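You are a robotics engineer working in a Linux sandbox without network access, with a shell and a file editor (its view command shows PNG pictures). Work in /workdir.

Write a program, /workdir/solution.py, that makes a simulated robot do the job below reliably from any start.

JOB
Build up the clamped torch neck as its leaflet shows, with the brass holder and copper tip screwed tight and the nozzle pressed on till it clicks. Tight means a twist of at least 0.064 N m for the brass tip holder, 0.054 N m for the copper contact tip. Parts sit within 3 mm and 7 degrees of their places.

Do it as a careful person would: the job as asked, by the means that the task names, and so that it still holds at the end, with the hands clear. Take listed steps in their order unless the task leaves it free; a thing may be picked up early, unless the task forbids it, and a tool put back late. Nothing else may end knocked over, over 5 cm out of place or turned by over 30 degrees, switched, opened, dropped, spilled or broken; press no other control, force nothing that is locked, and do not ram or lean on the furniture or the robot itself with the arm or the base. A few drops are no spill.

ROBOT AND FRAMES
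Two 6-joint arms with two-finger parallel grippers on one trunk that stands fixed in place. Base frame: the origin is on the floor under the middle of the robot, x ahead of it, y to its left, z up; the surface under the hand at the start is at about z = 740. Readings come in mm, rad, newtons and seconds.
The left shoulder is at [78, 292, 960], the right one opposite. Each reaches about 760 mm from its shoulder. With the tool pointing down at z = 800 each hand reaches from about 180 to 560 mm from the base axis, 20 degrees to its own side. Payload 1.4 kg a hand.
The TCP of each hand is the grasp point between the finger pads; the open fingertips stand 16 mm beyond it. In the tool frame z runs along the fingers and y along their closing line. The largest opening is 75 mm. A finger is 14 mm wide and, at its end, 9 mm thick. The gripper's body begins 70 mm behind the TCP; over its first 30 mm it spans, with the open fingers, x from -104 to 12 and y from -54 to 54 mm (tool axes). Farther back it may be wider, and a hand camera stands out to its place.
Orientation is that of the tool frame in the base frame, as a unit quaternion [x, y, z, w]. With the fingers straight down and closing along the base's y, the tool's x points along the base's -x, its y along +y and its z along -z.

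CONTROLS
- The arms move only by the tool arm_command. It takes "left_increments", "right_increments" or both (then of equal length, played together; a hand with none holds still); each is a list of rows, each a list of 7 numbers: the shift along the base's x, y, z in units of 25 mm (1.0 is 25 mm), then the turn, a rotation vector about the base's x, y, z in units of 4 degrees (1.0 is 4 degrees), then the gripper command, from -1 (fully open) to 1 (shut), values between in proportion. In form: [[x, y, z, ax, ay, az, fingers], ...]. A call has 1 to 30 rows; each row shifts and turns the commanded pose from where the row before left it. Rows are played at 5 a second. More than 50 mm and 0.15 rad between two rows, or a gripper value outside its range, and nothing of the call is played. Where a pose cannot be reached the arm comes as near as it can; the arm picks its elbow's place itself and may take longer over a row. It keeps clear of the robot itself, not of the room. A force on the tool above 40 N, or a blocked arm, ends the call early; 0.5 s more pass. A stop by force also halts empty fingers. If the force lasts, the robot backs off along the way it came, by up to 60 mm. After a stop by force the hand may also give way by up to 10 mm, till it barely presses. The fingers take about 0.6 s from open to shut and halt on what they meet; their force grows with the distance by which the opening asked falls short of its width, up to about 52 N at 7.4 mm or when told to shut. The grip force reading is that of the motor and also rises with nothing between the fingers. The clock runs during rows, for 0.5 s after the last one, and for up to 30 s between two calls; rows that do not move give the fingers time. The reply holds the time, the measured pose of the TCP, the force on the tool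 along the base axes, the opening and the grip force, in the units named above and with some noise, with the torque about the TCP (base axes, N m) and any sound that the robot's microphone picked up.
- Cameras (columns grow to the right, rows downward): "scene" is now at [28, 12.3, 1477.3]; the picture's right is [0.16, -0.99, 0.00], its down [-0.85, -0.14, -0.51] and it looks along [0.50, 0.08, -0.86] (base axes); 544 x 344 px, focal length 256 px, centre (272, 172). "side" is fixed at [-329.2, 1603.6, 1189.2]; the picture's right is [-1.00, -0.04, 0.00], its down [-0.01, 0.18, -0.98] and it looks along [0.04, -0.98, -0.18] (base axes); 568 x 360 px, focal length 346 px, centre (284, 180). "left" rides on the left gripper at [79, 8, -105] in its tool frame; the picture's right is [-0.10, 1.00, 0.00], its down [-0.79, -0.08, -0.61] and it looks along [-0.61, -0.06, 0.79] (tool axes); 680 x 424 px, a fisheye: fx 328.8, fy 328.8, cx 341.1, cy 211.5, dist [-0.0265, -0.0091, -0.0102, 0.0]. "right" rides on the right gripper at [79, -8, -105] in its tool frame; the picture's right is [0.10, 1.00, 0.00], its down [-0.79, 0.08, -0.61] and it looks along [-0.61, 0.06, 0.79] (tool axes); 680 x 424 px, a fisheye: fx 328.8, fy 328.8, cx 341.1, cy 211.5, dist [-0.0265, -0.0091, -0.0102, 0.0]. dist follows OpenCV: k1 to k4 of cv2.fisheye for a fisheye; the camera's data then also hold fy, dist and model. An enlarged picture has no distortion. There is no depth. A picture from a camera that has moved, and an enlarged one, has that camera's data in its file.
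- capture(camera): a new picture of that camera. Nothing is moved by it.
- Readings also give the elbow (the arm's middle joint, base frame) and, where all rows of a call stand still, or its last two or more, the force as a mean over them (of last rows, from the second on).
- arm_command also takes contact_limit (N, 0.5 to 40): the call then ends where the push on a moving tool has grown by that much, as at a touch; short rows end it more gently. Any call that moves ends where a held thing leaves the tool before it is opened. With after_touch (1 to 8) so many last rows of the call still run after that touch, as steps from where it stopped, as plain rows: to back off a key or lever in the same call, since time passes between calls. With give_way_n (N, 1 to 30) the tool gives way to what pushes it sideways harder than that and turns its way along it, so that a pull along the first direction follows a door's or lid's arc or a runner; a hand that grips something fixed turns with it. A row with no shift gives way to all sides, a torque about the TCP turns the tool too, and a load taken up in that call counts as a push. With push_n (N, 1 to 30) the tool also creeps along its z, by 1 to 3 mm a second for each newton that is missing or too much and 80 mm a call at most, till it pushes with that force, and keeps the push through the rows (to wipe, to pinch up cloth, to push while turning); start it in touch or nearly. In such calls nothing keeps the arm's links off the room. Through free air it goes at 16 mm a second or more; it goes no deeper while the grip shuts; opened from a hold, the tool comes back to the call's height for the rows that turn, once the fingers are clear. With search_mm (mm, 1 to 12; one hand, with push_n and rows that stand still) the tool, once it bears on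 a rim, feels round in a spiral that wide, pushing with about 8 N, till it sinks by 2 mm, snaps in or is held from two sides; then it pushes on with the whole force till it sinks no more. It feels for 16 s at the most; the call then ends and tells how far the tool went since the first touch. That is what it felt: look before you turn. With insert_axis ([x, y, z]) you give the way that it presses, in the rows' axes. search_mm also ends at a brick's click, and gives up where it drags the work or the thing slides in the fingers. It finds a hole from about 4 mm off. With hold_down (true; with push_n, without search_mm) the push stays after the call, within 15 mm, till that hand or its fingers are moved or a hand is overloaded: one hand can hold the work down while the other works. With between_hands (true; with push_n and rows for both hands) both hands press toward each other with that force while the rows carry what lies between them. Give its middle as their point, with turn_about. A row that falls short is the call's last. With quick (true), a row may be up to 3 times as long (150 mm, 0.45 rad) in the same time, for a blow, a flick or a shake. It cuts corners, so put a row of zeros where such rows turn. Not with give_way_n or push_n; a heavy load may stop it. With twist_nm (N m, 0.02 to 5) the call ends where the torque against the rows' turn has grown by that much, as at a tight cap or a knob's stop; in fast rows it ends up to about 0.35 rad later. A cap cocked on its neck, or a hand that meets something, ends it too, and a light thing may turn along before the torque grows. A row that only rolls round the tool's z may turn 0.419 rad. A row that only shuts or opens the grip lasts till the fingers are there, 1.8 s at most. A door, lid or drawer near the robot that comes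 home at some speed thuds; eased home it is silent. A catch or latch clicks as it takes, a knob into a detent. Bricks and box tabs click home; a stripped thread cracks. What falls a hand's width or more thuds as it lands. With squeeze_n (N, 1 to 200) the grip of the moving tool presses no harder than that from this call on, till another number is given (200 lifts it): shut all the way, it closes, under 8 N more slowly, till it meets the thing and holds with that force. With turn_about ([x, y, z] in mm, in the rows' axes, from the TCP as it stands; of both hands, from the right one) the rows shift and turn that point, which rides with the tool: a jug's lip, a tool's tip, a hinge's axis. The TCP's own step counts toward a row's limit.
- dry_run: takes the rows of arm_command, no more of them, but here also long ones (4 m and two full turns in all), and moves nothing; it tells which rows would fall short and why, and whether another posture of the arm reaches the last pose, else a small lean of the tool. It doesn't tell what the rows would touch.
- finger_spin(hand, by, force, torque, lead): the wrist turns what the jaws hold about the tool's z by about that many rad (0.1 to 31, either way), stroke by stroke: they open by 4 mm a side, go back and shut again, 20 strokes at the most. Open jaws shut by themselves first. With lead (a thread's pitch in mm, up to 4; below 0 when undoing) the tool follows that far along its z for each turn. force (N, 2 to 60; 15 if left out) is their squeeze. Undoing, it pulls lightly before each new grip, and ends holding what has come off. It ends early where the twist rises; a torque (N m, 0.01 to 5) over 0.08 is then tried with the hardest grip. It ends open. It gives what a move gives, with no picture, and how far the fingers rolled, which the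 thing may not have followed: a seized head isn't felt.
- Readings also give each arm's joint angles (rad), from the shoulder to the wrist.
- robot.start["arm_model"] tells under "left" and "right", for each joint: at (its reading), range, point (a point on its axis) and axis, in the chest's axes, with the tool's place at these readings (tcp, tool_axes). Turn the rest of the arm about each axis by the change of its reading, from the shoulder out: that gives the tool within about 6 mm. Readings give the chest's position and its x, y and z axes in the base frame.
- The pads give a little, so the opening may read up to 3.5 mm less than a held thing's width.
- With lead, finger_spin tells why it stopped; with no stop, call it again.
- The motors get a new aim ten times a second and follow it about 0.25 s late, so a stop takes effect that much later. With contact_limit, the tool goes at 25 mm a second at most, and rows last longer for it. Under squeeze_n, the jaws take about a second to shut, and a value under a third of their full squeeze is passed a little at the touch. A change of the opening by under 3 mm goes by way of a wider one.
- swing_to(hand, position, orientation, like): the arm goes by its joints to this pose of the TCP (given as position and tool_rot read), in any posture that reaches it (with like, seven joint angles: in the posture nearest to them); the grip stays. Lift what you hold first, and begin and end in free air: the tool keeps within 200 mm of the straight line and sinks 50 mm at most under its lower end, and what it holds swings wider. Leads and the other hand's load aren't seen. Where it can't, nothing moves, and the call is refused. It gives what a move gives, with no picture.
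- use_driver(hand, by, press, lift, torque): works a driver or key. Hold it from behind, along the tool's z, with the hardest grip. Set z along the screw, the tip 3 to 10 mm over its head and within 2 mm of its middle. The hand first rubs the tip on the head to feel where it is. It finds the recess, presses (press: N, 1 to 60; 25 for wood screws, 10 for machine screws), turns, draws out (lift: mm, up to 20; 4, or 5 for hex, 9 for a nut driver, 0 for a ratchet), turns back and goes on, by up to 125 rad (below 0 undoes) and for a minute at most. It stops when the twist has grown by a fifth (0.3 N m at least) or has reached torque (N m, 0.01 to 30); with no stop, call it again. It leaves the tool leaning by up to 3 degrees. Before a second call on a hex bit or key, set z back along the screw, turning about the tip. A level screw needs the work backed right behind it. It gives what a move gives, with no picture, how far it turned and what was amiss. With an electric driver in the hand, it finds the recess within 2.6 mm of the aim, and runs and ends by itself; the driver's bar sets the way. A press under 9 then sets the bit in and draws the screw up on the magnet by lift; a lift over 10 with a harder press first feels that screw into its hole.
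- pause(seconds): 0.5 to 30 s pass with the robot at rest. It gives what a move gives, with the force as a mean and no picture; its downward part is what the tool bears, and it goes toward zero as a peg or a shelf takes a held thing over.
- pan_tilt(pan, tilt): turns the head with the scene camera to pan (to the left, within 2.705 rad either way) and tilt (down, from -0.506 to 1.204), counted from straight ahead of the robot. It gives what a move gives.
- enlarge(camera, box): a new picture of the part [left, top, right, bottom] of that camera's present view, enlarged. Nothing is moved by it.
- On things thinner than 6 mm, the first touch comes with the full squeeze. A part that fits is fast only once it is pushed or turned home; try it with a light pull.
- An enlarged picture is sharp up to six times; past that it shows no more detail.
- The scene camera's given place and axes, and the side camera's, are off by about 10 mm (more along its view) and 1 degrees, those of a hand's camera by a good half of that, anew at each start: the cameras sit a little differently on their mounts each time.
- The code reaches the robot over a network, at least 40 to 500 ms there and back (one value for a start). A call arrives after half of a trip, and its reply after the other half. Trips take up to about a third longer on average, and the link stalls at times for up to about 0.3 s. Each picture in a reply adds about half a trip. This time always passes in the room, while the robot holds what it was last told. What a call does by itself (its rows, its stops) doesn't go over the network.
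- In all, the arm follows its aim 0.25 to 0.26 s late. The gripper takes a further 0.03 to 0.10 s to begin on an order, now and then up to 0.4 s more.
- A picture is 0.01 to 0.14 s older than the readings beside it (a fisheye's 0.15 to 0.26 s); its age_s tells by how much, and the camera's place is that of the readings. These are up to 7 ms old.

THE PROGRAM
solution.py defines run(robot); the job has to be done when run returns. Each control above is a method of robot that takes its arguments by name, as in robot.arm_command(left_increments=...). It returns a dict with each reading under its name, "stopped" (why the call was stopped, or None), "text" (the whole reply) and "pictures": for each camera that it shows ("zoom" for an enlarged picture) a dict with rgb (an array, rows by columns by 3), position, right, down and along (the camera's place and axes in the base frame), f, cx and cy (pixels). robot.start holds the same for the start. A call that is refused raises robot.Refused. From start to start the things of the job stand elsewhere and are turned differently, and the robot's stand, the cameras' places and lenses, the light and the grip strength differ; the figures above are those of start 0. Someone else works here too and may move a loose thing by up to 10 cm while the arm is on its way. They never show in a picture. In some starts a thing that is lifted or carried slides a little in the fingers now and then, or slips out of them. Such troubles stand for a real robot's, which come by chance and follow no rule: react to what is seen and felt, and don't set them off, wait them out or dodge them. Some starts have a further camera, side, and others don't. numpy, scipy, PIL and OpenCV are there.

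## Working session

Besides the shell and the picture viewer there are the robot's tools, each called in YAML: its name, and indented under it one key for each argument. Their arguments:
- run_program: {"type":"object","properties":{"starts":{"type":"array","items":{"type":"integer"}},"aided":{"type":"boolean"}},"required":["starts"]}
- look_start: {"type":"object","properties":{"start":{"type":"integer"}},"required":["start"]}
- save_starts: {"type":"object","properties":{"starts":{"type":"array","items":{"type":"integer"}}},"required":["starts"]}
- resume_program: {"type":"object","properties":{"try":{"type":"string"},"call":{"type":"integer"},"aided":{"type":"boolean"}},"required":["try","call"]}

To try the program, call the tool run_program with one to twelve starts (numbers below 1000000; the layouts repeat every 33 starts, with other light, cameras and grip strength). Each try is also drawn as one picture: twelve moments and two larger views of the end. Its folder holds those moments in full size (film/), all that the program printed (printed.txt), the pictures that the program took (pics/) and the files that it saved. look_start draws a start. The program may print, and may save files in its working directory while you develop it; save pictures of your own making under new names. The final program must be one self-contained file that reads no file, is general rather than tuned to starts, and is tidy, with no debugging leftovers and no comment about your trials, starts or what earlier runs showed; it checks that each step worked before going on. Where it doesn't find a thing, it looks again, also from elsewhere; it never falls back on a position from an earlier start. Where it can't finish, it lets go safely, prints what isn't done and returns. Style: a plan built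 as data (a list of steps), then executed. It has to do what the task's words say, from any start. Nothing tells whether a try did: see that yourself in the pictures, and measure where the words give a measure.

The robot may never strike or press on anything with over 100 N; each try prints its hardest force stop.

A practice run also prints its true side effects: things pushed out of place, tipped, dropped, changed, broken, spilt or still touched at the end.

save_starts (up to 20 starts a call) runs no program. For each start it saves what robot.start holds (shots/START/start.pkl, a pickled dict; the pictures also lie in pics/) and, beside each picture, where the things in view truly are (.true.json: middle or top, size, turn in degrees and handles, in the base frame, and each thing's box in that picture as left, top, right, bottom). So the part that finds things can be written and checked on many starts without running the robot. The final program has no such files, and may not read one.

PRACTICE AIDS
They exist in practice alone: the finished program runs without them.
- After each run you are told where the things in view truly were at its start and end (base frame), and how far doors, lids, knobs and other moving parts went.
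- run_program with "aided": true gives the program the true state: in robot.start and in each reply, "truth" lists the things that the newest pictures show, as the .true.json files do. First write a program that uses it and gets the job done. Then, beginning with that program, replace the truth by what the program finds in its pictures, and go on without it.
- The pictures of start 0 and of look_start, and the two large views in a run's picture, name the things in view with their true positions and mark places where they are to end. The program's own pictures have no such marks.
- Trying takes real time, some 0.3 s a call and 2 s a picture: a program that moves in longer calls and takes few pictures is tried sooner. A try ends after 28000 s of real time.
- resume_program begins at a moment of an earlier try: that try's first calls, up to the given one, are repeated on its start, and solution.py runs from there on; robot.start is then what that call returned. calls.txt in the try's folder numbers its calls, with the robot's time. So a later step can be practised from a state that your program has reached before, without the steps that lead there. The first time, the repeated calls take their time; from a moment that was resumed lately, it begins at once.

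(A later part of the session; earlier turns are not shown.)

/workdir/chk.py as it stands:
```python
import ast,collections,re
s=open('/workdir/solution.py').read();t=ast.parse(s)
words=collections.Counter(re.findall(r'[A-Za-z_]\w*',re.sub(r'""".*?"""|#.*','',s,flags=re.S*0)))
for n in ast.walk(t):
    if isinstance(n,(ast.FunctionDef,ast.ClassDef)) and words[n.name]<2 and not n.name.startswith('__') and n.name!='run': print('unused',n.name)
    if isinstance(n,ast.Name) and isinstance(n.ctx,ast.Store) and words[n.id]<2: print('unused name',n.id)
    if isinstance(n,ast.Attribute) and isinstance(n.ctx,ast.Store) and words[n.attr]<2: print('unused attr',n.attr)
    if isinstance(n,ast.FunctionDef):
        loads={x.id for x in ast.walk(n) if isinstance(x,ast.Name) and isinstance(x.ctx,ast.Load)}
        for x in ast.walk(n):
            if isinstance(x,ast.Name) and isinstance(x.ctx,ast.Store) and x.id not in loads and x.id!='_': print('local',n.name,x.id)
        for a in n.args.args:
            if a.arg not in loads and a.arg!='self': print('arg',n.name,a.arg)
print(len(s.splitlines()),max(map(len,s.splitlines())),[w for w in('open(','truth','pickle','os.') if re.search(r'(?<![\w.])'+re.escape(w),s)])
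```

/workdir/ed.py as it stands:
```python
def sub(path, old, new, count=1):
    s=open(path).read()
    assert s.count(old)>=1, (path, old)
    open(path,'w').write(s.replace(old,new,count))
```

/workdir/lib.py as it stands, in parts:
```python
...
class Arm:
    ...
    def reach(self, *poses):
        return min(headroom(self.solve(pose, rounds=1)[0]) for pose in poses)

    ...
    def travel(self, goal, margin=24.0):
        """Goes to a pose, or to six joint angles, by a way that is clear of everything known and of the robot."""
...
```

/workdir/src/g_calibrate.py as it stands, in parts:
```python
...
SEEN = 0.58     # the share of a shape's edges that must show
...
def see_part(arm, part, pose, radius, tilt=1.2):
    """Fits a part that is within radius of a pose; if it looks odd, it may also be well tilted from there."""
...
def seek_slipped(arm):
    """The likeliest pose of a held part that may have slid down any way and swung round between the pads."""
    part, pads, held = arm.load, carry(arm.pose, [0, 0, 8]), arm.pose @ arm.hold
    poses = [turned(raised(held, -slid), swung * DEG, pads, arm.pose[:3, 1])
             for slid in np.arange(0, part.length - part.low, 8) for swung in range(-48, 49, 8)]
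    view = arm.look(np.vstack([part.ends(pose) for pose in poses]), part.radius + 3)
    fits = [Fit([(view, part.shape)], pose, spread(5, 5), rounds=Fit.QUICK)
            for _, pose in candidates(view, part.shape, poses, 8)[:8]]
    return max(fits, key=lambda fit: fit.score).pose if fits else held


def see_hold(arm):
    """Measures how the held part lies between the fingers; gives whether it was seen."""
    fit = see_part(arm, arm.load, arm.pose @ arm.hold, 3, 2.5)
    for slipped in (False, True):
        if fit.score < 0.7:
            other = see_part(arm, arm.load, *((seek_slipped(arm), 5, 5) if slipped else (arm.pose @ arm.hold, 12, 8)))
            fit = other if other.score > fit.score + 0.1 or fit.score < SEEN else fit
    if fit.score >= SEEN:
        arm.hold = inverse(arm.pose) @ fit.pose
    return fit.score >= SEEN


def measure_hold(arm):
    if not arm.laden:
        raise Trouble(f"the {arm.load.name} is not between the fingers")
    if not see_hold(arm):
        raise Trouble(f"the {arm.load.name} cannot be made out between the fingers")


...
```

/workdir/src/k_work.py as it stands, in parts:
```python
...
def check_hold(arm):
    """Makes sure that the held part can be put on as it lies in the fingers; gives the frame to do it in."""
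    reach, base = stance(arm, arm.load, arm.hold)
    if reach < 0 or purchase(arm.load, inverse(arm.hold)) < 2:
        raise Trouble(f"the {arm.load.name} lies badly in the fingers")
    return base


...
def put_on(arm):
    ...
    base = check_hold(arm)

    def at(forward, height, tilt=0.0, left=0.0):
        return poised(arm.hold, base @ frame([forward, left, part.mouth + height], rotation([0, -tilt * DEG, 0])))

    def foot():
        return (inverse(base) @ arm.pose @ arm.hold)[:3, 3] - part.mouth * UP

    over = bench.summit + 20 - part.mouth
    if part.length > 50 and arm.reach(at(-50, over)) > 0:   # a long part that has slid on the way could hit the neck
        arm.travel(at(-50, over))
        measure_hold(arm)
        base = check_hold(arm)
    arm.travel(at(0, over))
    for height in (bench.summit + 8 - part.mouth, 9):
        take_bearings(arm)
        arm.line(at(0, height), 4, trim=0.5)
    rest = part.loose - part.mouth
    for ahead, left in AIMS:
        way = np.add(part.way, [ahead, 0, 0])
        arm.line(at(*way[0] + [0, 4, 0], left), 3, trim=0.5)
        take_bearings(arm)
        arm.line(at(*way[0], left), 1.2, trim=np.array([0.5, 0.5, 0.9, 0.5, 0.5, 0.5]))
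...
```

resume_program:
  try: "057_start209"
  call: 531
  aided: true

```text
start 209: the program ran to its end; ended at 766 s after 11 calls; force stops 0; side effects: th nozzle is still touched; picture: runs/063_start209/film.png
truly, at the start (base frame, mm): insulator ring middle [542.0, 195.0, 746.0], turned -160.0 degrees; gas diffuser middle [397.0, 74.0, 752.0], turned -80.0 degrees; brass tip holder middle [417.0, -107.0, 765.0], turned 86.0 degrees; conical nozzle middle [286.0, -25.0, 778.0], turned -122.0 degrees; yellow control lead middle [238.0, -196.0, 745.0]; blue peg board middle [430.0, -61.0, 753.0], turned -139.0 degrees; yellow plug middle [342.0, -257.0, 749.0], turned -135.0 degrees; yellow plug middle [299.0, -299.0, 749.0], turned -135.0 degrees; black power lead middle [143.0, -292.0, 746.0]; black plug middle [246.0, -352.0, 751.0], turned -135.0 degrees; black plug middle [204.0, -395.0, 751.0], turned -135.0 degrees
truly, at the end (base frame, mm): insulator ring middle [587.0, -57.0, 861.0], turned 163.0 degrees; gas diffuser middle [588.0, -57.0, 895.0], turned -55.0 degrees; copper contact tip middle [588.0, -57.0, 918.0], turned 12.0 degrees; conical nozzle middle [522.0, 108.0, 799.0], turned 136.0 degrees; blue peg board middle [430.0, -61.0, 753.0], turned -139.0 degrees; leaflet middle [694.0, -181.0, 873.0], turned -139.0 degrees; yellow plug middle [342.0, -257.0, 749.0], turned -135.0 degrees; yellow control lead middle [238.0, -196.0, 745.0]
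start 752.8 21.7 [ 606.96  -48.46 1011.64] (array([40.1,  0.5,  8.9]), 20)
up 760.2 21.2 [ 592.07  -55.27 1030.01] (array([45.4,  0.7, 11.2]), 26)
[536.94 119.29 740.  ] z[0. 0.] yaw 0.0 [533.06 119.29 818.36] z[54.59 -0.06] yaw -179.7
[[ 582.3   -57.04 1034.29]
 [ 571.12  -62.24 1062.02]
 [ 558.56  -68.07 1088.81]
 [ 564.73  -57.91 1078.16]
 [ 570.12  -47.65 1067.44]
 [ 574.74  -37.33 1056.67]]
end 766.0 21.2 [525.26 115.7  841.47] (array([40.9, -7.4, 12.1]), 2)
```

```bash
cd /workdir && python - <<'E'
from ed import sub
sub('src/k_work.py','''    over = bench.summit + 20 - part.mouth
    if part.length > 50 and arm.reach(at(-50, over)) > 0:   # a long part that has slid on the way could hit the neck
        arm.travel(at(-50, over))
        measure_hold(arm)
        base = check_hold(arm)
    arm.travel(at(0, over))
''','''    if part.length > 50:    # a long part is checked short of the neck, which it could hit if it has slid on the way
        with suppress(NoWay):
            arm.travel(at(-50, bench.summit + 20 - part.mouth))
            measure_hold(arm)
            base = check_hold(arm)
    arm.travel(at(0, bench.summit + 20 - part.mouth))
''')
sub('src/g_calibrate.py','''    fit = see_part(arm, arm.load, arm.pose @ arm.hold, 3, 2.5)
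    for slipped in (False, True):
        if fit.score < 0.7:
            other = see_part(arm, arm.load, *((seek_slipped(arm), 5, 5) if slipped else (arm.pose @ arm.hold, 12, 8)))
            fit = other if other.score > fit.score + 0.1 or fit.score < SEEN else fit
''','''    def better(old, new):
        return new if new.score > old.score + 0.1 or old.score < SEEN else old

    fit = see_part(arm, arm.load, arm.pose @ arm.hold, 3, 2.5)
    if fit.score < 0.7:
        fit = better(fit, see_part(arm, arm.load, arm.pose @ arm.hold, 12, 8))
    if fit.score < 0.7:
        fit = better(fit, see_part(arm, arm.load, seek_slipped(arm), 5, 5))
''')
sub('src/g_calibrate.py','may have slid down any way and swung','may have slid far down and swung')
E
./mk.sh final; python chk.py; cat src/d_kinematics.py src/h_survey.py src/i_finder.py; grep -c "" runs/060*/log.txt; grep -h "held" runs/060_*/log.txt | awk '{for(i=1;i<=NF;i++) if($i=="|"){print $4,$5,$(i-2)}}' | awk '$NF<0.72' | sort | uniq -c
```

```text
2161 120 ['open(']


# ---------------------------------------------------------------- the arms' kinematics

LIMITS = np.array([[-2.583, 3.019], [-1.535, 2.059], [0.035, 3.054], [-1.535, 1.535], [0.035, 3.106], [-2.059, 2.059]])
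LINKS = np.array([[20, 0, 0], [0, 0, 264], [245, 0, 60], [0, 0, -74], [0, 0, 0], [-44, 0, -166.3]])
HOME = np.array([0, 0, 90, 90, 90, 0]) * DEG
STRAIGHT_ELBOW = np.arctan2(60, 245)
FINGERS_DOWN = np.diag([-1.0, 1.0, -1.0])
SHOULDER_PLAY = 0.12 * DEG
STIFFNESS = np.array([360e3, 360e3, 360e3, 18e3, 11e3, 9e3])    # N mm for a radian


def leaning(yaw, lean):
    """Fingers pointing down and, by lean, towards the heading yaw; the closing line is level."""
    return rotation(yaw * UP) @ rotation([0, -lean, 0]) @ FINGERS_DOWN


class Chain:
    """One arm's links, each with a small unknown shift and turn that is learnt from looks at the neck."""

    def __init__(self, side):
        self.sign = 1 if side == "right" else -1
        self.shoulder = np.array([60, -300.0 * self.sign, 960])
        self.axes = np.array([[0, 0, 1], [0, 1, 0], [0, 1, 0], [0, 1, 0], [-1, 0, 0], [0, 0, -1]], float)
        self.axes[[0, 4, 5]] *= self.sign
        self.errors = np.zeros((7, 6))
        self.doubt = np.tile([5, 5, 5, 0.5 * DEG, 0.5 * DEG, 0.5 * DEG], (7, 1))
        self.doubt[:6, 3:] += 2.5 * DEG * abs(self.axes)
        self.doubt[0, :3], self.doubt[6] = 20, [8, 8, 8, DEG, DEG, DEG]

    def frames(self, q, errors=None):
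        """The frame before each joint, and last the tool frame."""
        p, R, frames = self.shoulder, np.eye(3), []
        for k in range(7):
            if errors is not None:
                p, R = p + R @ errors[k, :3], R @ rotation(errors[k, 3:])
            frames.append(frame(p, R if k < 6 else R @ FINGERS_DOWN))
            if k < 6:
                R = R @ rotation(self.axes[k] * (q[k] - HOME[k]))
                p = p + R @ LINKS[k]
        return frames

    def correction(self, q, slack=0.0):
        """What takes a pose as the motors read it to where it truly is."""
        true_q = q - [SHOULDER_PLAY * slack, 0, 0, 0, 0, 0]
        return self.frames(true_q, self.errors)[6] @ inverse(self.frames(q)[6])

    def slopes(self, q, point):
        """How a pose at point, riding on the tool, moves with each link error."""
        frames, columns = self.frames(q, self.errors), []
        frames[6] = frames[6] @ frame(R=FINGERS_DOWN)
        for T in frames:
            R = T[:3, :3]
            columns.append(np.block([[R, np.cross(R.T, point - T[:3, 3]).T], [np.zeros((3, 3)), R]]))
        return np.hstack(columns)

    def give(self, q, force):
        """How far the joints yield to a force on the tool."""
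        *frames, tool = self.frames(q)
        torques = [T[:3, :3] @ axis @ np.cross(tool[:3, 3] - T[:3, 3], force) for T, axis in zip(frames, self.axes)]
        return np.array(torques) / STIFFNESS

    def joints(self, T):
        """The joint angles for a pose as the motors read it; beyond reach the elbow's angle falls below straight."""
        wrist = carry(T, [-44, 0, -166.3]) - self.shoulder
        back = rotation(-heading(wrist) * UP)
        hand = back @ T[:3, :3] @ FINGERS_DOWN
        pitch, roll = np.arctan2(hand[0, 2], hand[2, 2]), np.arcsin(np.clip(-hand[1, 2], -1, 1))
        spin = heading((rotation([-roll, 0, 0]) @ rotation([0, -pitch, 0]) @ hand)[:, 0])
        out, up = np.hypot(*wrist[:2]) - 20 + 74 * np.sin(pitch), wrist[2] + 74 * np.cos(pitch)
        span, upper, fore = np.hypot(out, up), LINKS[1, 2], np.linalg.norm(LINKS[2])
        cosine = (span ** 2 + upper ** 2 - fore ** 2) / (2 * span * upper)
        lift = np.arctan2(out, up) - np.arccos(np.clip(cosine, -1, 1))
        droop = STRAIGHT_ELBOW - np.arctan2(up - upper * np.cos(lift), out - upper * np.sin(lift))
        elbow = droop - lift + np.pi / 2 - max(0, span - upper - fore) / 100
        return np.array([self.sign * heading(wrist), lift, elbow, pitch - droop + np.pi / 2,
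                         np.pi / 2 - self.sign * roll, -self.sign * spin])

    def solve(self, T, slack=0.0, rounds=4):
        """The joint angles and the motors' pose that put the tool truly at T."""
        aim = T
        for _ in range(rounds):
            aim = inverse(self.correction(self.joints(aim), slack)) @ T
        return self.joints(aim), aim


def headroom(q):
    """How far the joints are from their stops, and the elbow from straight, in rad."""
    return min((q - LIMITS[:, 0]).min(), (LIMITS[:, 1] - q).min(), (q[2] - STRAIGHT_ELBOW - 0.2) / 2)


# ---------------------------------------------------------------- the head camera

class Head:
    """Takes sharp pictures of the bench, pieced together from enlargements."""
    TILE = np.array([91, 57])

    def __init__(self, link):
        self.link, self.error = link, frame()

    def glance(self, point=None):
        """A wide picture, after turning to the point if one is given."""
        if point is not None:
            sight = point - self.link.readings["chest position"] - 515 * UP
            self.link.call("pan_tilt", pan=float(heading(sight)),
                           tilt=float(min(np.arctan2(-sight[2], np.hypot(*sight[:2])), 1.2)))
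        picture = self.link.call("capture", camera="scene")["pictures"]["scene"]
        self.wide = View(picture, self.error @ camera_pose(picture))
        return self.wide

    def study(self, points):
        """A sharp picture that covers the space between these points."""
        size = np.array(self.wide.rgb.shape[1::-1])
        hull = cv2.convexHull(np.clip(self.wide.project(points), 0, size - 1).astype(np.float32))
        low, extent = hull.min((0, 1)), np.ptp(hull, axis=(0, 1))
        counts = np.ceil(extent / (self.TILE - 1)).astype(int)
        low = np.clip(low + (extent - counts * (self.TILE - 1)) / 2, 0, size - self.TILE).astype(int)
        zoom = size[0] / self.TILE[0]
        centre = (self.wide.centre + 0.5 - low) * zoom
        rgb = np.zeros((*(counts * (self.TILE - 1) * zoom).astype(int)[::-1], 3), np.uint8)
        for cell in np.ndindex(*counts):
            corner = np.minimum(low + cell * (self.TILE - 1), size - self.TILE)
            square = (corner + self.TILE * [[0, 0], [1, 0], [1, 1], [0, 1]]).astype(np.float32)
            if cv2.intersectConvexConvex(hull, square)[0] > 0:
                tile = self.link.call("enlarge", camera="scene",
                                      box=[int(n) for n in (*corner, *(corner + self.TILE))])["pictures"]["zoom"]
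                scale = self.wide.f * zoom / tile["f"]
                shift = centre - 0.5 - scale * (np.array([tile["cx"], tile["cy"]]) - 0.5)
                cv2.warpAffine(np.asarray(tile["rgb"]), np.c_[scale * np.eye(2), shift], rgb.shape[1::-1], rgb,
                               cv2.INTER_CUBIC, cv2.BORDER_TRANSPARENT)
        return View({"rgb": rgb, "f": self.wide.f * zoom, "cx": centre[0], "cy": centre[1]}, self.wide.pose, shrink=2)


def top_view(view, place, half, step):
    """The picture laid flat on the x-y plane of a frame, and the point that each of its cells shows."""
    x, y = np.meshgrid(*(np.arange(-size, size + 1, step) for size in half), indexing="ij")
    points = carry(place, np.dstack([x, y, 0 * x]))
    ahead = (points - view.eye) @ view.pose[:3, 2] > 100
    pixels = np.where(ahead[..., None], view.project(points), -9).astype(np.float32)
    blur = max(0.3, 0.4 * step * view.f / np.linalg.norm(place[:3, 3] - view.eye))
    flat = cv2.remap(cv2.GaussianBlur(view.rgb, (0, 0), blur), pixels, None, cv2.INTER_LINEAR)
    return flat.astype(np.float32), points


def best_slabs(level, points, half, step, yaws, count):
    """Where a rectangle is higher in a top view's level than all that lies round it; the best places first."""
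    reach = int((max(half) + 25) * 1.1 / step)
    cells = np.dstack(np.meshgrid(*[np.arange(-reach, reach + 1) * step] * 2, indexing="ij"))
    level = cv2.copyMakeBorder(level, *[reach] * 4, cv2.BORDER_REPLICATE)
    matches = []
    for yaw in yaws:
        beyond = abs(cells @ rotation(yaw * UP)[:2, :2]) - half
        near, inside = (beyond.max(-1) > 4) & (beyond.max(-1) < 25), beyond.max(-1) < 0
        ends = near & (beyond[..., np.argmin(half)] < 0)
        means = [cv2.matchTemplate(level, (area / area.sum()).astype(np.float32), cv2.TM_CCORR)
                 for area in (inside, near & ~ends, ends)]
        matches.append(means[0] - 0.6 * means[1] - 0.4 * means[2])
    matches, found = np.array(matches), []
    for _ in range(count):
        turn, row, column = np.unravel_index(matches.argmax(), matches.shape)
        found.append((points[row, column], yaws[turn]))
        matches[:, np.linalg.norm(points - points[row, column], axis=-1) < 60] = -np.inf
    return found


def clamp_guesses(view):
    """Poses that the neck may have, from dark slabs on a light ground in a wide picture."""
    flat, points = top_view(view, frame([500, 0, TABLE + 5]), (400, 800), 5)
    level = flat.mean(-1)
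    darkness = -np.minimum(level / np.percentile(level, 80), 1.0)
    slabs = best_slabs(darkness, points, Plate.HALF, 5, np.arange(-90, 91, 7.5) * DEG, 4)
    return [frame(point, rotation(yaw * UP)) @ frame(-Plate.CENTRE - 5 * UP) for point, yaw in slabs]


def fit_clamp(view, guess):
    """Fits the clamp's foot and the neck together."""
    foot = carry(guess, Plate.CENTRE)
    turns = [turned(guess, angle * DEG, foot) for angle in range(-12, 13, 2)]
    doubt = spread(25, [1.5, 1.5, 3])
    start = Fit([(view, PLATE)], candidates(view, PLATE, turns, 30)[0][1], doubt).pose
    top = locate(view, NECK, start, spread(8, 1.5), 9).pose
    start = frame(top[:3, 3], swing(carry(start, Plate.CENTRE) - start[:3, 3], carry(start, Plate.CENTRE) - top[:3, 3])
                  @ start[:3, :3])
    return Fit([(view, PLATE), (view, NECK)], frame(start[:3, 3], rotation(heading(start[:3, 0]) * UP)), doubt, start)


def levelling(view, neck):
    """What corrects a camera's pose so that the neck, as it sees it, stands upright on the table."""
    R = swing(neck[:3, 2], UP)
    error = frame(view.eye - R @ view.eye, R)
    return raised(error, TABLE + NECK_HEIGHT - (error @ neck)[2, 3])


def find_board(view, neck):
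    """The pose of the blue peg board, with x towards the end of the thin peg; None if it does not show."""
    flat, points = top_view(view, neck @ frame([-140, -30, BOARD.length - NECK_HEIGHT]), (180, 300), 3)
    blue = np.clip(3 * np.log((flat[..., 2] + 10) / (flat[..., 0] + 10)) - 0.6, 0, 1)
    (point, yaw), = best_slabs(blue, points, (28, 160), 3, np.arange(-45, 46, 2.5) * DEG, 1)
    guess = frame(point - BOARD.length * UP, rotation((yaw - np.pi / 2) * UP) @ neck[:3, :3])
    doubt = spread([5, 5, 0.2], [0.1, 0.1, 2])
    fit = Fit([(view, BOARD)], guess, doubt, candidates(view, BOARD, [guess], 8)[0][1])
    if fit.score < 0.55:
        return None
    hole, peg = (top_view(view, fit.pose @ frame([x, 0, BOARD.length]), (2, 2), 1)[0].mean() for x in (-60, 60))
    return fit.pose if hole < peg else turned(fit.pose, np.pi, fit.pose[:3, 3])


# ---------------------------------------------------------------- finding loose parts in a picture

def distinct(poses, count):
    """The first few poses that differ from one another."""
    kept, alike = [], np.repeat([1.5, 4 * DEG], 3)
    for pose in poses:
        if len(kept) < count and all((abs(difference(pose, other)) > alike).any() for other in kept):
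            kept.append(pose)
    return kept


class Finder:
    """Searches one picture for parts that rest on the bench."""

    def __init__(self, view, bench, cell, height_doubt):
        self.view, self.bench, self.cell, self.height_doubt = view, bench, cell, height_doubt
        colour = np.log(view.small + 4)
        tints = colour[..., :2] - colour[..., 1:]
        plain = (np.linalg.norm(tints, axis=-1) < 0.25) & (view.small.mean(-1) > np.percentile(view.small, 80) * 0.6)
        self.tints = tints - (np.median(tints[plain], 0) if plain.any() else 0)
        self.brightness = view.small.max(-1) / np.percentile(view.small, 80)
        self.field, self.alike = view.field, None
        self.fingers = [thing for thing in view.blockers if isinstance(thing[0], Fingers)]

    def likeness(self, points):
        """How well the colour at each point is that of the part sought, 0 to 1."""
        cells = ((self.view.project(points)[None] + 0.5) / self.view.shrink - 0.5).astype(np.float32)
        return cv2.remap(self.alike, cells, None, cv2.INTER_LINEAR)[0]

    def resting(self, part, pose):
        """The pose on the same line of sight at which the part touches what is under it."""
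        eye, R = self.view.eye, pose[:3, :3]
        sight = part.middle(pose) - eye
        for floor in (TABLE + BOARD.length, TABLE + Plate.THICK, TABLE):
            middle = eye + sight * (floor + part.depth(R) - eye[2]) / sight[2]
            if self.bench.floor(middle, R) == floor:
                break
        return part.about(middle, R)

    def odds(self, part, pose):
        """Less than 1 in the back row, inside other things, and where the part could not be had before."""
        spheres = placed(part.spheres(), pose)
        doubts = min(2, self.bench.intrusion(spheres) // 20)
        doubts += 2 * (self.bench.distances(spheres[:, :3], [part.shape]).min() < -3)
        doubts += sum(np.linalg.norm(part.middle(pose) - place) < 12 for place in part.letdowns) / 2
        return 0.75 ** doubts

    def merit(self, part, fit):
        whole = len(self.view.outline(part.shape, fit.pose, whole=True, hidden=True)[0])
        colour = np.percentile(self.likeness(carry(fit.pose, part.skin(1.2))), 60)
        return fit.score * min(1.0, 1.6 * fit.count / whole) * min(1.0, 1.5 * colour) * self.odds(part, fit.pose)

    def attend(self, part):
        """Keeps only those edges in the picture's edge field that lie by the part's colour and on no known thing."""
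        off = 0 * self.tints if part.tint is None else (self.tints - part.tint) / (0.14 + 0.3 * np.abs(part.tint))
        darkest = 0.35 if part.tint is None or max(part.tint) < 0.2 else 0.1
        lit = np.clip(6 * (self.brightness - darkest), 0, 1)
        self.alike = (lit * np.exp(-(off ** 2).sum(-1) / 2)).astype(np.float32)
        self.view.field = self.field * np.minimum(1, 1.5 * cv2.dilate(self.alike, np.ones((7, 7))))[..., None]
        self.view.blockers = self.bench.scenery() + self.fingers
        outlines = [carry(other.pose, np.vstack([other.skin(), other.skin(3) * [1, 1, 0] + other.length * UP]))
                    for other in self.bench.parts if other is not part and other.pose is not None]
        outlines += [carry(self.bench.neck, np.vstack([circle(r, 0, 5)[0] + end for end in (a, b)]))
                     for a, b, r in Plate.WITH_NECK]
        for points in outlines:
            cells = (self.view.project(points) / self.view.shrink).astype(np.int32)
            cv2.fillConvexPoly(self.view.field, cv2.convexHull(cells), (0, 0))

    def refine(self, part, guesses, doubt):
        """The best (merit, pose) that comes of these guesses; if none fits well, the best two are fitted thoroughly."""
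        pair, found = [(self.view, part.shape)], [(0.0, None)]
        for rank, pose in enumerate(guesses):
            if rank < 6 or found[0][0] < 0.7:
                fit = Fit(pair, pose, doubt, rounds=((5, 20), (3, 10), (2.5, 1)))
                found = sorted(found + [(self.merit(part, fit), fit.pose)], key=lambda item: -item[0])
        for merit, pose in found[:2] if found[0][0] < 0.8 else ():
            if merit > 0.3:
                turns = [rotation(angle * DEG * pose[2, :3]) for angle in range(-12, 13, 3)]
                fit = locate(self.view, part.shape, self.resting(part, pose), doubt, 10, turns)
                found.append((self.merit(part, fit), fit.pose))
        return max(found, key=lambda item: item[0])

    def find(self, part, places):
        """The best (merit, pose) of the part within half a cell of any of these places."""
        self.attend(part)
        steps = np.arange(-0.7, 0.71, 0.04) * self.cell
        cell = np.array([[x, y, 12] for x in steps for y in steps])
        places = [place for place in places if self.view.shows(self.view.project(place), -20)
                  and np.sort(self.likeness(place + cell))[-2] > 0.5]
        best = 0.0, None
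        for tilts, doubt, weight in (((0,), spread([3, 3, self.height_doubt], [1, 1, 15]), 1.0),
                                     ((90,), spread([4, 4, self.height_doubt], [1.5, 1.5, 10]), 0.97),
                                     ((25, 45, 68), spread([4, 4, self.height_doubt + 2], 12), 0.83)):
            if best[0] > 0.85 * weight:
                break
            guesses = []
            for place in places:
                poses = [part.about(place + part.depth(R) * UP, R) for tilt in tilts for R in part.attitudes(tilt)]
                guesses += candidates(self.view, part.shape, poses, 0.75 * self.cell)[:3]
            guesses = [(match * (0.2 + self.likeness(carry(pose, part.skin(1.2))).mean()), self.resting(part, pose))
                       for match, pose in guesses]
            guesses.sort(key=lambda guess: -guess[0] * self.odds(part, guess[1]))
            merit, pose = self.refine(part, distinct([pose for _, pose in guesses], 14), doubt)
            best = max(best, (weight * merit, pose), key=lambda found: found[0])
        return best
runs/060_start12/log.txt:349
runs/060_start209/log.txt:278
runs/060_start31/log.txt:247
runs/060_start39/log.txt:268
      1 nozzle held 0.39
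      2 nozzle held 0.68
      1 nozzle held 0.69
      2 nozzle held 0.70
      1 nozzle held 0.71
```

```bash
cd /workdir && cp solution.py old/final_v4.py && rm -rf old/src_v4final && cp -r src old/src_v4final
```

```text
(no output)
```

run_program:
  starts: [210,211,212,213,214,215,216,217,218,219,220,221]

```text
start 210: the program ran to its end; ended at 871 s after 624 calls; force stops 0; side effects: none; picture: runs/064_start210/film.png
truly, at the start (base frame, mm): insulator ring middle [578.0, 41.0, 746.0], turned -51.0 degrees; gas diffuser middle [465.0, -35.0, 752.0], turned -115.0 degrees; brass tip holder middle [336.0, -61.0, 746.0], turned -132.0 degrees; copper contact tip middle [418.0, 0.0, 757.0], turned -154.0 degrees; conical nozzle middle [313.0, 69.0, 778.0], turned -87.0 degrees; yellow plug middle [271.0, -257.0, 749.0], turned -135.0 degrees; blue peg board middle [375.0, 37.0, 753.0], turned -136.0 degrees; yellow control lead middle [168.0, -196.0, 745.0]; yellow plug middle [229.0, -299.0, 749.0], turned -135.0 degrees; black plug middle [176.0, -352.0, 751.0], turned -135.0 degrees; black power lead middle [73.0, -292.0, 746.0]; leaflet middle [617.0, -199.0, 873.0], turned -140.0 degrees
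truly, at the end (base frame, mm): insulator ring middle [517.0, -58.0, 861.0], turned -14.0 degrees; gas diffuser middle [516.0, -57.0, 895.0], turned -88.0 degrees; brass tip holder middle [517.0, -57.0, 896.0], turned -92.0 degrees; copper contact tip middle [517.0, -57.0, 918.0], turned -125.0 degrees; conical nozzle middle [517.0, -57.0, 905.0], turned -118.0 degrees
Done: raise the arms out of the head's view
Done: find the neck and the parts
Done: slide the insulator ring over the neck
Trouble: the brass tip holder is not where it was.
Done: set the brass tip holder on the stud
Done: screw the brass tip holder tight
Done: slide the gas diffuser over the holder
Done: set the copper contact tip in the holder
The copper contact tip resists a twist of 0.159 N m.
Done: screw the copper contact tip tight
Done: slide the nozzle over the tip
Done: press the nozzle on till it clicks
Done: take the hands away

start 211: the program ran to its end; ended at 750 s after 545 calls; force stops 0; side effects: none; picture: runs/064_start211/film.png
truly, at the start (base frame, mm): insulator ring middle [260.0, -447.0, 746.0], turned 162.0 degrees; gas diffuser middle [388.0, -110.0, 752.0], turned -143.0 degrees; brass tip holder middle [525.0, -177.0, 753.0], turned -5.0 degrees; copper contact tip middle [523.0, -245.0, 757.0], turned -134.0 degrees; conical nozzle middle [362.0, -331.0, 778.0], turned 110.0 degrees; blue peg board middle [361.0, -213.0, 753.0], turned -135.0 degrees; yellow plug middle [236.0, -505.0, 749.0], turned -135.0 degrees; yellow control lead middle [132.0, -443.0, 745.0]; yellow plug middle [193.0, -547.0, 749.0], turned -135.0 degrees; black plug middle [140.0, -600.0, 751.0], turned -135.0 degrees; black power lead middle [37.0, -539.0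, 746.0]; leaflet middle [619.0, -490.0, 873.0], turned -136.0 degrees; black plug middle [98.0, -642.0, 751.0], turned -135.0 degrees
truly, at the end (base frame, mm): insulator ring middle [481.0, -305.0, 861.0], turned -95.0 degrees; gas diffuser middle [481.0, -305.0, 895.0], turned -143.0 degrees; brass tip holder middle [482.0, -305.0, 896.0], turned -31.0 degrees; copper contact tip middle [482.0, -305.0, 918.0], turned -89.0 degrees; conical nozzle middle [481.0, -305.0, 905.0], turned 64.0 degrees
Done: raise the arms out of the head's view
Done: find the neck and the parts
Done: slide the insulator ring over the neck
Done: set the brass tip holder on the stud
Done: screw the brass tip holder tight
Done: slide the gas diffuser over the holder
Done: set the copper contact tip in the holder
The copper contact tip resists a twist of 0.124 N m.
Done: screw the copper contact tip tight
Done: slide the nozzle over the tip
Done: press the nozzle on till it clicks
Done: take the hands away

start 212: the program ran to its end; ended at 1013 s after 660 calls; force stops 0; side effects: none; picture: runs/064_start212/film.png
truly, at the start (base frame, mm): insulator ring middle [575.0, 217.0, 746.0], turned 26.0 degrees; gas diffuser middle [311.0, -51.0, 752.0], turned 0.0 degrees; brass tip holder middle [498.0, -65.0, 753.0], turned 174.0 degrees; copper contact tip middle [494.0, 187.0, 757.0], turned 40.0 degrees; conical nozzle middle [379.0, 82.0, 778.0], turned 75.0 degrees; yellow plug middle [342.0, -257.0, 749.0], turned -135.0 degrees; yellow plug middle [299.0, -299.0, 749.0], turned -135.0 degrees; yellow control lead middle [238.0, -196.0, 745.0]; black plug middle [246.0, -352.0, 751.0], turned -135.0 degrees; black plug middle [204.0, -395.0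, 751.0], turned -135.0 degrees; black power lead middle [143.0, -292.0, 746.0]; blue peg board middle [467.0, 35.0, 753.0], turned -135.0 degrees; leaflet middle [708.0, -227.0, 873.0], turned -125.0 degrees
truly, at the end (base frame, mm): insulator ring middle [588.0, -57.0, 861.0], turned 67.0 degrees; gas diffuser middle [587.0, -57.0, 895.0], turned -79.0 degrees; brass tip holder middle [588.0, -57.0, 896.0], turned 174.0 degrees; copper contact tip middle [588.0, -57.0, 918.0], turned 123.0 degrees; conical nozzle middle [586.0, -58.0, 905.0], turned 70.0 degrees
Done: raise the arms out of the head's view
Done: find the neck and the parts
Done: slide the insulator ring over the neck
Done: set the brass tip holder on the stud
Done: screw the brass tip holder tight
Done: slide the gas diffuser over the holder
Trouble: the copper contact tip lies badly in the fingers.
Done: set the copper contact tip in the holder
The copper contact tip resists a twist of 0.127 N m.
Done: screw the copper contact tip tight
Done: slide the nozzle over the tip
Done: press the nozzle on till it clicks
Done: take the hands away

start 213: the program ran to its end; ended at 762 s after 543 calls; force stops 0; side effects: none; picture: runs/064_start213/film.png
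truly, at the start (base frame, mm): insulator ring middle [273.0, -4.0, 746.0], turned 17.0 degrees; gas diffuser middle [443.0, 19.0, 752.0], turned -135.0 degrees; brass tip holder middle [343.0, 18.0, 765.0], turned 85.0 degrees; copper contact tip middle [492.0, 142.0, 757.0], turned -119.0 degrees; conical nozzle middle [409.0, 127.0, 778.0], turned 17.0 degrees; yellow control lead middle [357.0, -270.0, 745.0]; yellow plug middle [473.0, -300.0, 749.0], turned -90.0 degrees; yellow plug middle [473.0, -240.0, 749.0], turned -90.0 degrees; black plug middle [473.0, -375.0, 751.0], turned -90.0 degrees; black power lead middle [358.0, -405.0, 746.0]; black plug middle [473.0, -435.0, 751.0], turned -90.0 degrees; red plug middle [473.0, -510.0, 748.0], turned -90.0 degrees; blue peg board middle [346.0, 60.0, 753.0], turned -87.0 degrees
truly, at the end (base frame, mm): insulator ring middle [506.0, 75.0, 861.0], turned 80.0 degrees; gas diffuser middle [506.0, 76.0, 895.0], turned -160.0 degrees; brass tip holder middle [506.0, 75.0, 896.0], turned 124.0 degrees; copper contact tip middle [506.0, 75.0, 918.0], turned -56.0 degrees; conical nozzle middle [505.0, 75.0, 905.0], turned -10.0 degrees
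Done: raise the arms out of the head's view
Done: find the neck and the parts
Done: slide the insulator ring over the neck
Done: set the brass tip holder on the stud
Done: screw the brass tip holder tight
Done: slide the gas diffuser over the holder
Done: set the copper contact tip in the holder
The copper contact tip resists a twist of 0.149 N m.
Done: screw the copper contact tip tight
Done: slide the nozzle over the tip
Done: press the nozzle on till it clicks
Done: take the hands away

start 214: the program ran to its end; ended at 916 s after 578 calls; force stops 0; side effects: none; picture: runs/064_start214/film.png
truly, at the start (base frame, mm): insulator ring middle [262.0, 278.0, 746.0], turned 15.0 degrees; gas diffuser middle [332.0, 432.0, 752.0], turned 55.0 degrees; brass tip holder middle [389.0, 335.0, 753.0], turned -73.0 degrees; copper contact tip middle [192.0, 368.0, 757.0], turned -77.0 degrees; conical nozzle middle [361.0, 288.0, 790.0], turned 16.0 degrees; blue peg board middle [319.0, 326.0, 753.0], turned -45.0 degrees; black power lead middle [645.0, 2.0, 746.0]; yellow control lead middle [549.0, 97.0, 745.0]; yellow plug middle [611.0, 200.0, 749.0], turned -45.0 degrees
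truly, at the end (base frame, mm): insulator ring middle [411.0, 446.0, 861.0], turned 139.0 degrees; gas diffuser middle [410.0, 446.0, 895.0], turned 17.0 degrees; brass tip holder middle [411.0, 446.0, 896.0], turned -8.0 degrees; copper contact tip middle [411.0, 446.0, 918.0], turned -41.0 degrees; conical nozzle middle [410.0, 446.0, 906.0], turned -7.0 degrees
Done: raise the arms out of the head's view
Done: find the neck and the parts
Done: slide the insulator ring over the neck
Done: set the brass tip holder on the stud
Done: screw the brass tip holder tight
Done: slide the gas diffuser over the holder
Done: set the copper contact tip in the holder
The copper contact tip resists a twist of 0.158 N m.
Done: screw the copper contact tip tight
Done: slide the nozzle over the tip
Done: press the nozzle on till it clicks
Done: take the hands away

start 215: the program ran to its end; ended at 826 s after 590 calls; force stops 0; side effects: none; picture: runs/064_start215/film.png
truly, at the start (base frame, mm): insulator ring middle [506.0, -177.0, 746.0], turned 19.0 degrees; gas diffuser middle [355.0, 120.0, 752.0], turned -66.0 degrees; brass tip holder middle [451.0, 83.0, 753.0], turned -19.0 degrees; copper contact tip middle [308.0, -1.0, 757.0], turned 0.0 degrees; conical nozzle middle [353.0, -200.0, 778.0], turned -142.0 degrees; blue peg board middle [406.0, 5.0, 753.0], turned -90.0 degrees; yellow control lead middle [407.0, -320.0, 745.0]; yellow plug middle [523.0, -290.0, 749.0], turned -90.0 degrees; yellow plug middle [523.0, -350.0, 749.0], turned -90.0 degrees; black power lead middle [408.0, -455.0, 746.0]; black plug middle [523.0, -425.0, 751.0], turned -90.0 degrees
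truly, at the end (base frame, mm): insulator ring middle [556.0, 25.0, 861.0], turned 21.0 degrees; gas diffuser middle [556.0, 25.0, 895.0], turned 11.0 degrees; brass tip holder middle [556.0, 25.0, 896.0], turned -59.0 degrees; copper contact tip middle [556.0, 25.0, 918.0], turned 75.0 degrees; conical nozzle middle [556.0, 25.0, 905.0], turned -69.0 degrees
Done: raise the arms out of the head's view
Done: find the neck and the parts
Done: slide the insulator ring over the neck
Done: set the brass tip holder on the stud
Done: screw the brass tip holder tight
Done: slide the gas diffuser over the holder
Done: set the copper contact tip in the holder
The copper contact tip resists a twist of 0.160 N m.
Done: screw the copper contact tip tight
Done: slide the nozzle over the tip
Done: press the nozzle on till it clicks
Done: take the hands away

start 216: the program ran to its end; ended at 953 s after 548 calls; force stops 0; side effects: none; picture: runs/064_start216/film.png
truly, at the start (base frame, mm): insulator ring middle [345.0, 268.0, 746.0], turned 146.0 degrees; gas diffuser middle [283.0, -74.0, 752.0], turned -110.0 degrees; brass tip holder middle [341.0, -14.0, 746.0], turned -123.0 degrees; copper contact tip middle [464.0, 254.0, 757.0], turned 114.0 degrees; conical nozzle middle [450.0, 165.0, 778.0], turned 77.0 degrees; black plug middle [473.0, -325.0, 751.0], turned -90.0 degrees; black power lead middle [358.0, -355.0, 746.0]; yellow plug middle [473.0, -250.0, 749.0], turned -90.0 degrees; yellow control lead middle [357.0, -220.0, 745.0]; black plug middle [473.0, -385.0, 751.0], turned -90.0 degrees; yellow plug middle [473.0, -190.0, 749.0], turned -90.0 degrees; red plug middle [473.0, -460.0, 748.0], turned -90.0 degrees; blue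 peg board middle [383.0, 14.0, 753.0], turned -89.0 degrees; leaflet middle [698.0, 92.0, 873.0], turned -73.0 degrees
truly, at the end (base frame, mm): insulator ring middle [506.0, 125.0, 861.0], turned 81.0 degrees; gas diffuser middle [506.0, 126.0, 895.0], turned -35.0 degrees; brass tip holder middle [506.0, 125.0, 896.0], turned 160.0 degrees; copper contact tip middle [506.0, 125.0, 918.0], turned 93.0 degrees; conical nozzle middle [505.0, 126.0, 905.0], turned 55.0 degrees
Done: raise the arms out of the head's view
Done: find the neck and the parts
Done: slide the insulator ring over the neck
Done: set the brass tip holder on the stud
Done: screw the brass tip holder tight
Done: slide the gas diffuser over the holder
Done: set the copper contact tip in the holder
The copper contact tip resists a twist of 0.134 N m.
Done: screw the copper contact tip tight
Done: slide the nozzle over the tip
Done: press the nozzle on till it clicks
Done: take the hands away

start 217: the program ran to its end; ended at 793 s after 554 calls; force stops 0; side effects: none; picture: runs/064_start217/film.png
truly, at the start (base frame, mm): insulator ring middle [364.0, 28.0, 746.0], turned 31.0 degrees; gas diffuser middle [410.0, -143.0, 752.0], turned 83.0 degrees; brass tip holder middle [553.0, 55.0, 753.0], turned -130.0 degrees; copper contact tip middle [452.0, 124.0, 757.0], turned -41.0 degrees; conical nozzle middle [519.0, 123.0, 790.0], turned 97.0 degrees; yellow control lead middle [238.0, -196.0, 745.0]; yellow plug middle [342.0, -257.0, 749.0], turned -135.0 degrees; yellow plug middle [299.0, -299.0, 749.0], turned -135.0 degrees; black power lead middle [143.0, -292.0, 746.0]; black plug middle [246.0, -352.0, 751.0], turned -135.0 degrees; blue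 peg board middle [467.0, 35.0, 753.0], turned -135.0 degrees; black plug middle [204.0, -395.0, 751.0], turned -135.0 degrees; red plug middle [151.0, -448.0, 748.0], turned -135.0 degrees
truly, at the end (base frame, mm): insulator ring middle [588.0, -57.0, 861.0], turned 40.0 degrees; gas diffuser middle [588.0, -58.0, 895.0], turned 151.0 degrees; brass tip holder middle [588.0, -57.0, 896.0], turned -112.0 degrees; copper contact tip middle [588.0, -57.0, 918.0], turned -17.0 degrees; conical nozzle middle [588.0, -57.0, 905.0], turned 91.0 degrees
Done: raise the arms out of the head's view
Done: find the neck and the parts
Done: slide the insulator ring over the neck
Done: set the brass tip holder on the stud
Done: screw the brass tip holder tight
Done: slide the gas diffuser over the holder
Done: set the copper contact tip in the holder
The copper contact tip resists a twist of 0.158 N m.
Done: screw the copper contact tip tight
Done: slide the nozzle over the tip
Done: press the nozzle on till it clicks
Done: take the hands away

start 218: the program ran to its end; ended at 764 s after 541 calls; force stops 0; side effects: none; picture: runs/064_start218/film.png
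truly, at the start (base frame, mm): insulator ring middle [395.0, 137.0, 746.0], turned 119.0 degrees; gas diffuser middle [281.0, 442.0, 752.0], turned 164.0 degrees; brass tip holder middle [366.0, 199.0, 753.0], turned 180.0 degrees; copper contact tip middle [308.0, 244.0, 757.0], turned 26.0 degrees; conical nozzle middle [367.0, 361.0, 778.0], turned -120.0 degrees; blue peg board middle [354.0, 291.0, 753.0], turned -45.0 degrees; black power lead middle [681.0, -33.0, 746.0]; yellow control lead middle [585.0, 62.0, 745.0]
truly, at the end (base frame, mm): insulator ring middle [447.0, 411.0, 861.0], turned 131.0 degrees; gas diffuser middle [447.0, 411.0, 895.0], turned -147.0 degrees; brass tip holder middle [446.0, 411.0, 896.0], turned 168.0 degrees; copper contact tip middle [446.0, 411.0, 918.0], turned 134.0 degrees; conical nozzle middle [446.0, 411.0, 905.0], turned -43.0 degrees
Done: raise the arms out of the head's view
Done: find the neck and the parts
Done: slide the insulator ring over the neck
Done: set the brass tip holder on the stud
Done: screw the brass tip holder tight
Done: slide the gas diffuser over the holder
Done: set the copper contact tip in the holder
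The copper contact tip resists a twist of 0.129 N m.
Done: screw the copper contact tip tight
Done: slide the nozzle over the tip
Done: press the nozzle on till it clicks
Done: take the hands away

start 219: the program ran to its end; ended at 788 s after 534 calls; force stops 0; side effects: none; picture: runs/064_start219/film.png
truly, at the start (base frame, mm): insulator ring middle [447.0, 204.0, 754.0], turned 5.0 degrees; gas diffuser middle [406.0, -48.0, 764.0], turned -67.0 degrees; brass tip holder middle [489.0, 62.0, 753.0], turned 5.0 degrees; copper contact tip middle [379.0, 259.0, 757.0], turned -59.0 degrees; conical nozzle middle [478.0, -79.0, 778.0], turned -75.0 degrees; black power lead middle [408.0, -405.0, 746.0]; blue peg board middle [408.0, 51.0, 753.0], turned -94.0 degrees; yellow control lead middle [407.0, -270.0, 745.0]; black plug middle [523.0, -435.0, 751.0], turned -90.0 degrees; black plug middle [523.0, -375.0, 751.0], turned -90.0 degrees; red plug middle [523.0, -510.0, 748.0], turned -90.0 degrees; yellow plug middle [523.0, -300.0, 749.0], turned -90.0 degrees; yellow plug middle [523.0, -240.0, 749.0], turned -90.0 degrees
truly, at the end (base frame, mm): insulator ring middle [557.0, 75.0, 861.0], turned -42.0 degrees; gas diffuser middle [556.0, 75.0, 895.0], turned -92.0 degrees; brass tip holder middle [556.0, 75.0, 896.0], turned 5.0 degrees; copper contact tip middle [556.0, 75.0, 918.0], turned -113.0 degrees; conical nozzle middle [555.0, 75.0, 905.0], turned -99.0 degrees
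Done: raise the arms out of the head's view
Done: find the neck and the parts
Done: slide the insulator ring over the neck
Done: set the brass tip holder on the stud
Done: screw the brass tip holder tight
Done: slide the gas diffuser over the holder
Done: set the copper contact tip in the holder
The copper contact tip resists a twist of 0.152 N m.
Done: screw the copper contact tip tight
Done: slide the nozzle over the tip
Done: press the nozzle on till it clicks
Done: take the hands away

start 220: the program ran to its end; ended at 825 s after 545 calls; force stops 0; side effects: none; picture: runs/064_start220/film.png
truly, at the start (base frame, mm): insulator ring middle [295.0, 32.0, 746.0], turned -60.0 degrees; gas diffuser middle [432.0, 144.0, 752.0], turned -76.0 degrees; brass tip holder middle [414.0, -85.0, 753.0], turned 50.0 degrees; copper contact tip middle [444.0, -48.0, 757.0], turned 21.0 degrees; conical nozzle middle [478.0, 66.0, 790.0], turned -61.0 degrees; yellow control lead middle [168.0, -196.0, 745.0]; yellow plug middle [271.0, -257.0, 749.0], turned -135.0 degrees; blue peg board middle [417.0, 19.0, 753.0], turned -134.0 degrees; yellow plug middle [229.0, -299.0, 749.0], turned -135.0 degrees; black plug middle [176.0, -352.0, 751.0], turned -135.0 degrees
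truly, at the end (base frame, mm): insulator ring middle [518.0, -57.0, 861.0], turned -92.0 degrees; gas diffuser middle [516.0, -58.0, 895.0], turned -64.0 degrees; brass tip holder middle [517.0, -57.0, 896.0], turned 117.0 degrees; copper contact tip middle [517.0, -57.0, 918.0], turned 49.0 degrees; conical nozzle middle [515.0, -58.0, 906.0], turned -33.0 degrees
Done: raise the arms out of the head's view
Done: find the neck and the parts
Done: slide the insulator ring over the neck
Done: set the brass tip holder on the stud
Done: screw the brass tip holder tight
Done: slide the gas diffuser over the holder
Done: set the copper contact tip in the holder
The copper contact tip resists a twist of 0.125 N m.
Done: screw the copper contact tip tight
Done: slide the nozzle over the tip
Done: press the nozzle on till it clicks
Done: take the hands away

start 221: the program ran to its end; ended at 793 s after 564 calls; force stops 0; side effects: none; picture: runs/064_start221/film.png
truly, at the start (base frame, mm): insulator ring middle [644.0, 81.0, 746.0], turned -5.0 degrees; gas diffuser middle [439.0, 108.0, 752.0], turned -23.0 degrees; brass tip holder middle [516.0, 182.0, 753.0], turned 63.0 degrees; copper contact tip middle [374.0, -130.0, 757.0], turned 6.0 degrees; conical nozzle middle [361.0, 30.0, 778.0], turned -121.0 degrees; yellow control lead middle [238.0, -196.0, 745.0]; yellow plug middle [342.0, -257.0, 749.0], turned -135.0 degrees; yellow plug middle [299.0, -299.0, 749.0], turned -135.0 degrees; blue peg board middle [467.0, 35.0, 753.0], turned -135.0 degrees; black power lead middle [143.0, -292.0, 746.0]; black plug middle [246.0, -352.0, 751.0], turned -135.0 degrees; black plug middle [204.0, -395.0, 751.0], turned -135.0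 degrees
truly, at the end (base frame, mm): insulator ring middle [588.0, -58.0, 861.0], turned 20.0 degrees; gas diffuser middle [588.0, -58.0, 895.0], turned 2.0 degrees; brass tip holder middle [588.0, -57.0, 896.0], turned -3.0 degrees; copper contact tip middle [588.0, -57.0, 918.0], turned 64.0 degrees; conical nozzle middle [587.0, -58.0, 905.0], turned -141.0 degrees
Done: raise the arms out of the head's view
Done: find the neck and the parts
Done: slide the insulator ring over the neck
Done: set the brass tip holder on the stud
Done: screw the brass tip holder tight
Done: slide the gas diffuser over the holder
Done: set the copper contact tip in the holder
The copper contact tip resists a twist of 0.125 N m.
Done: screw the copper contact tip tight
Done: slide the nozzle over the tip
Done: press the nozzle on till it clicks
Done: take the hands away
```

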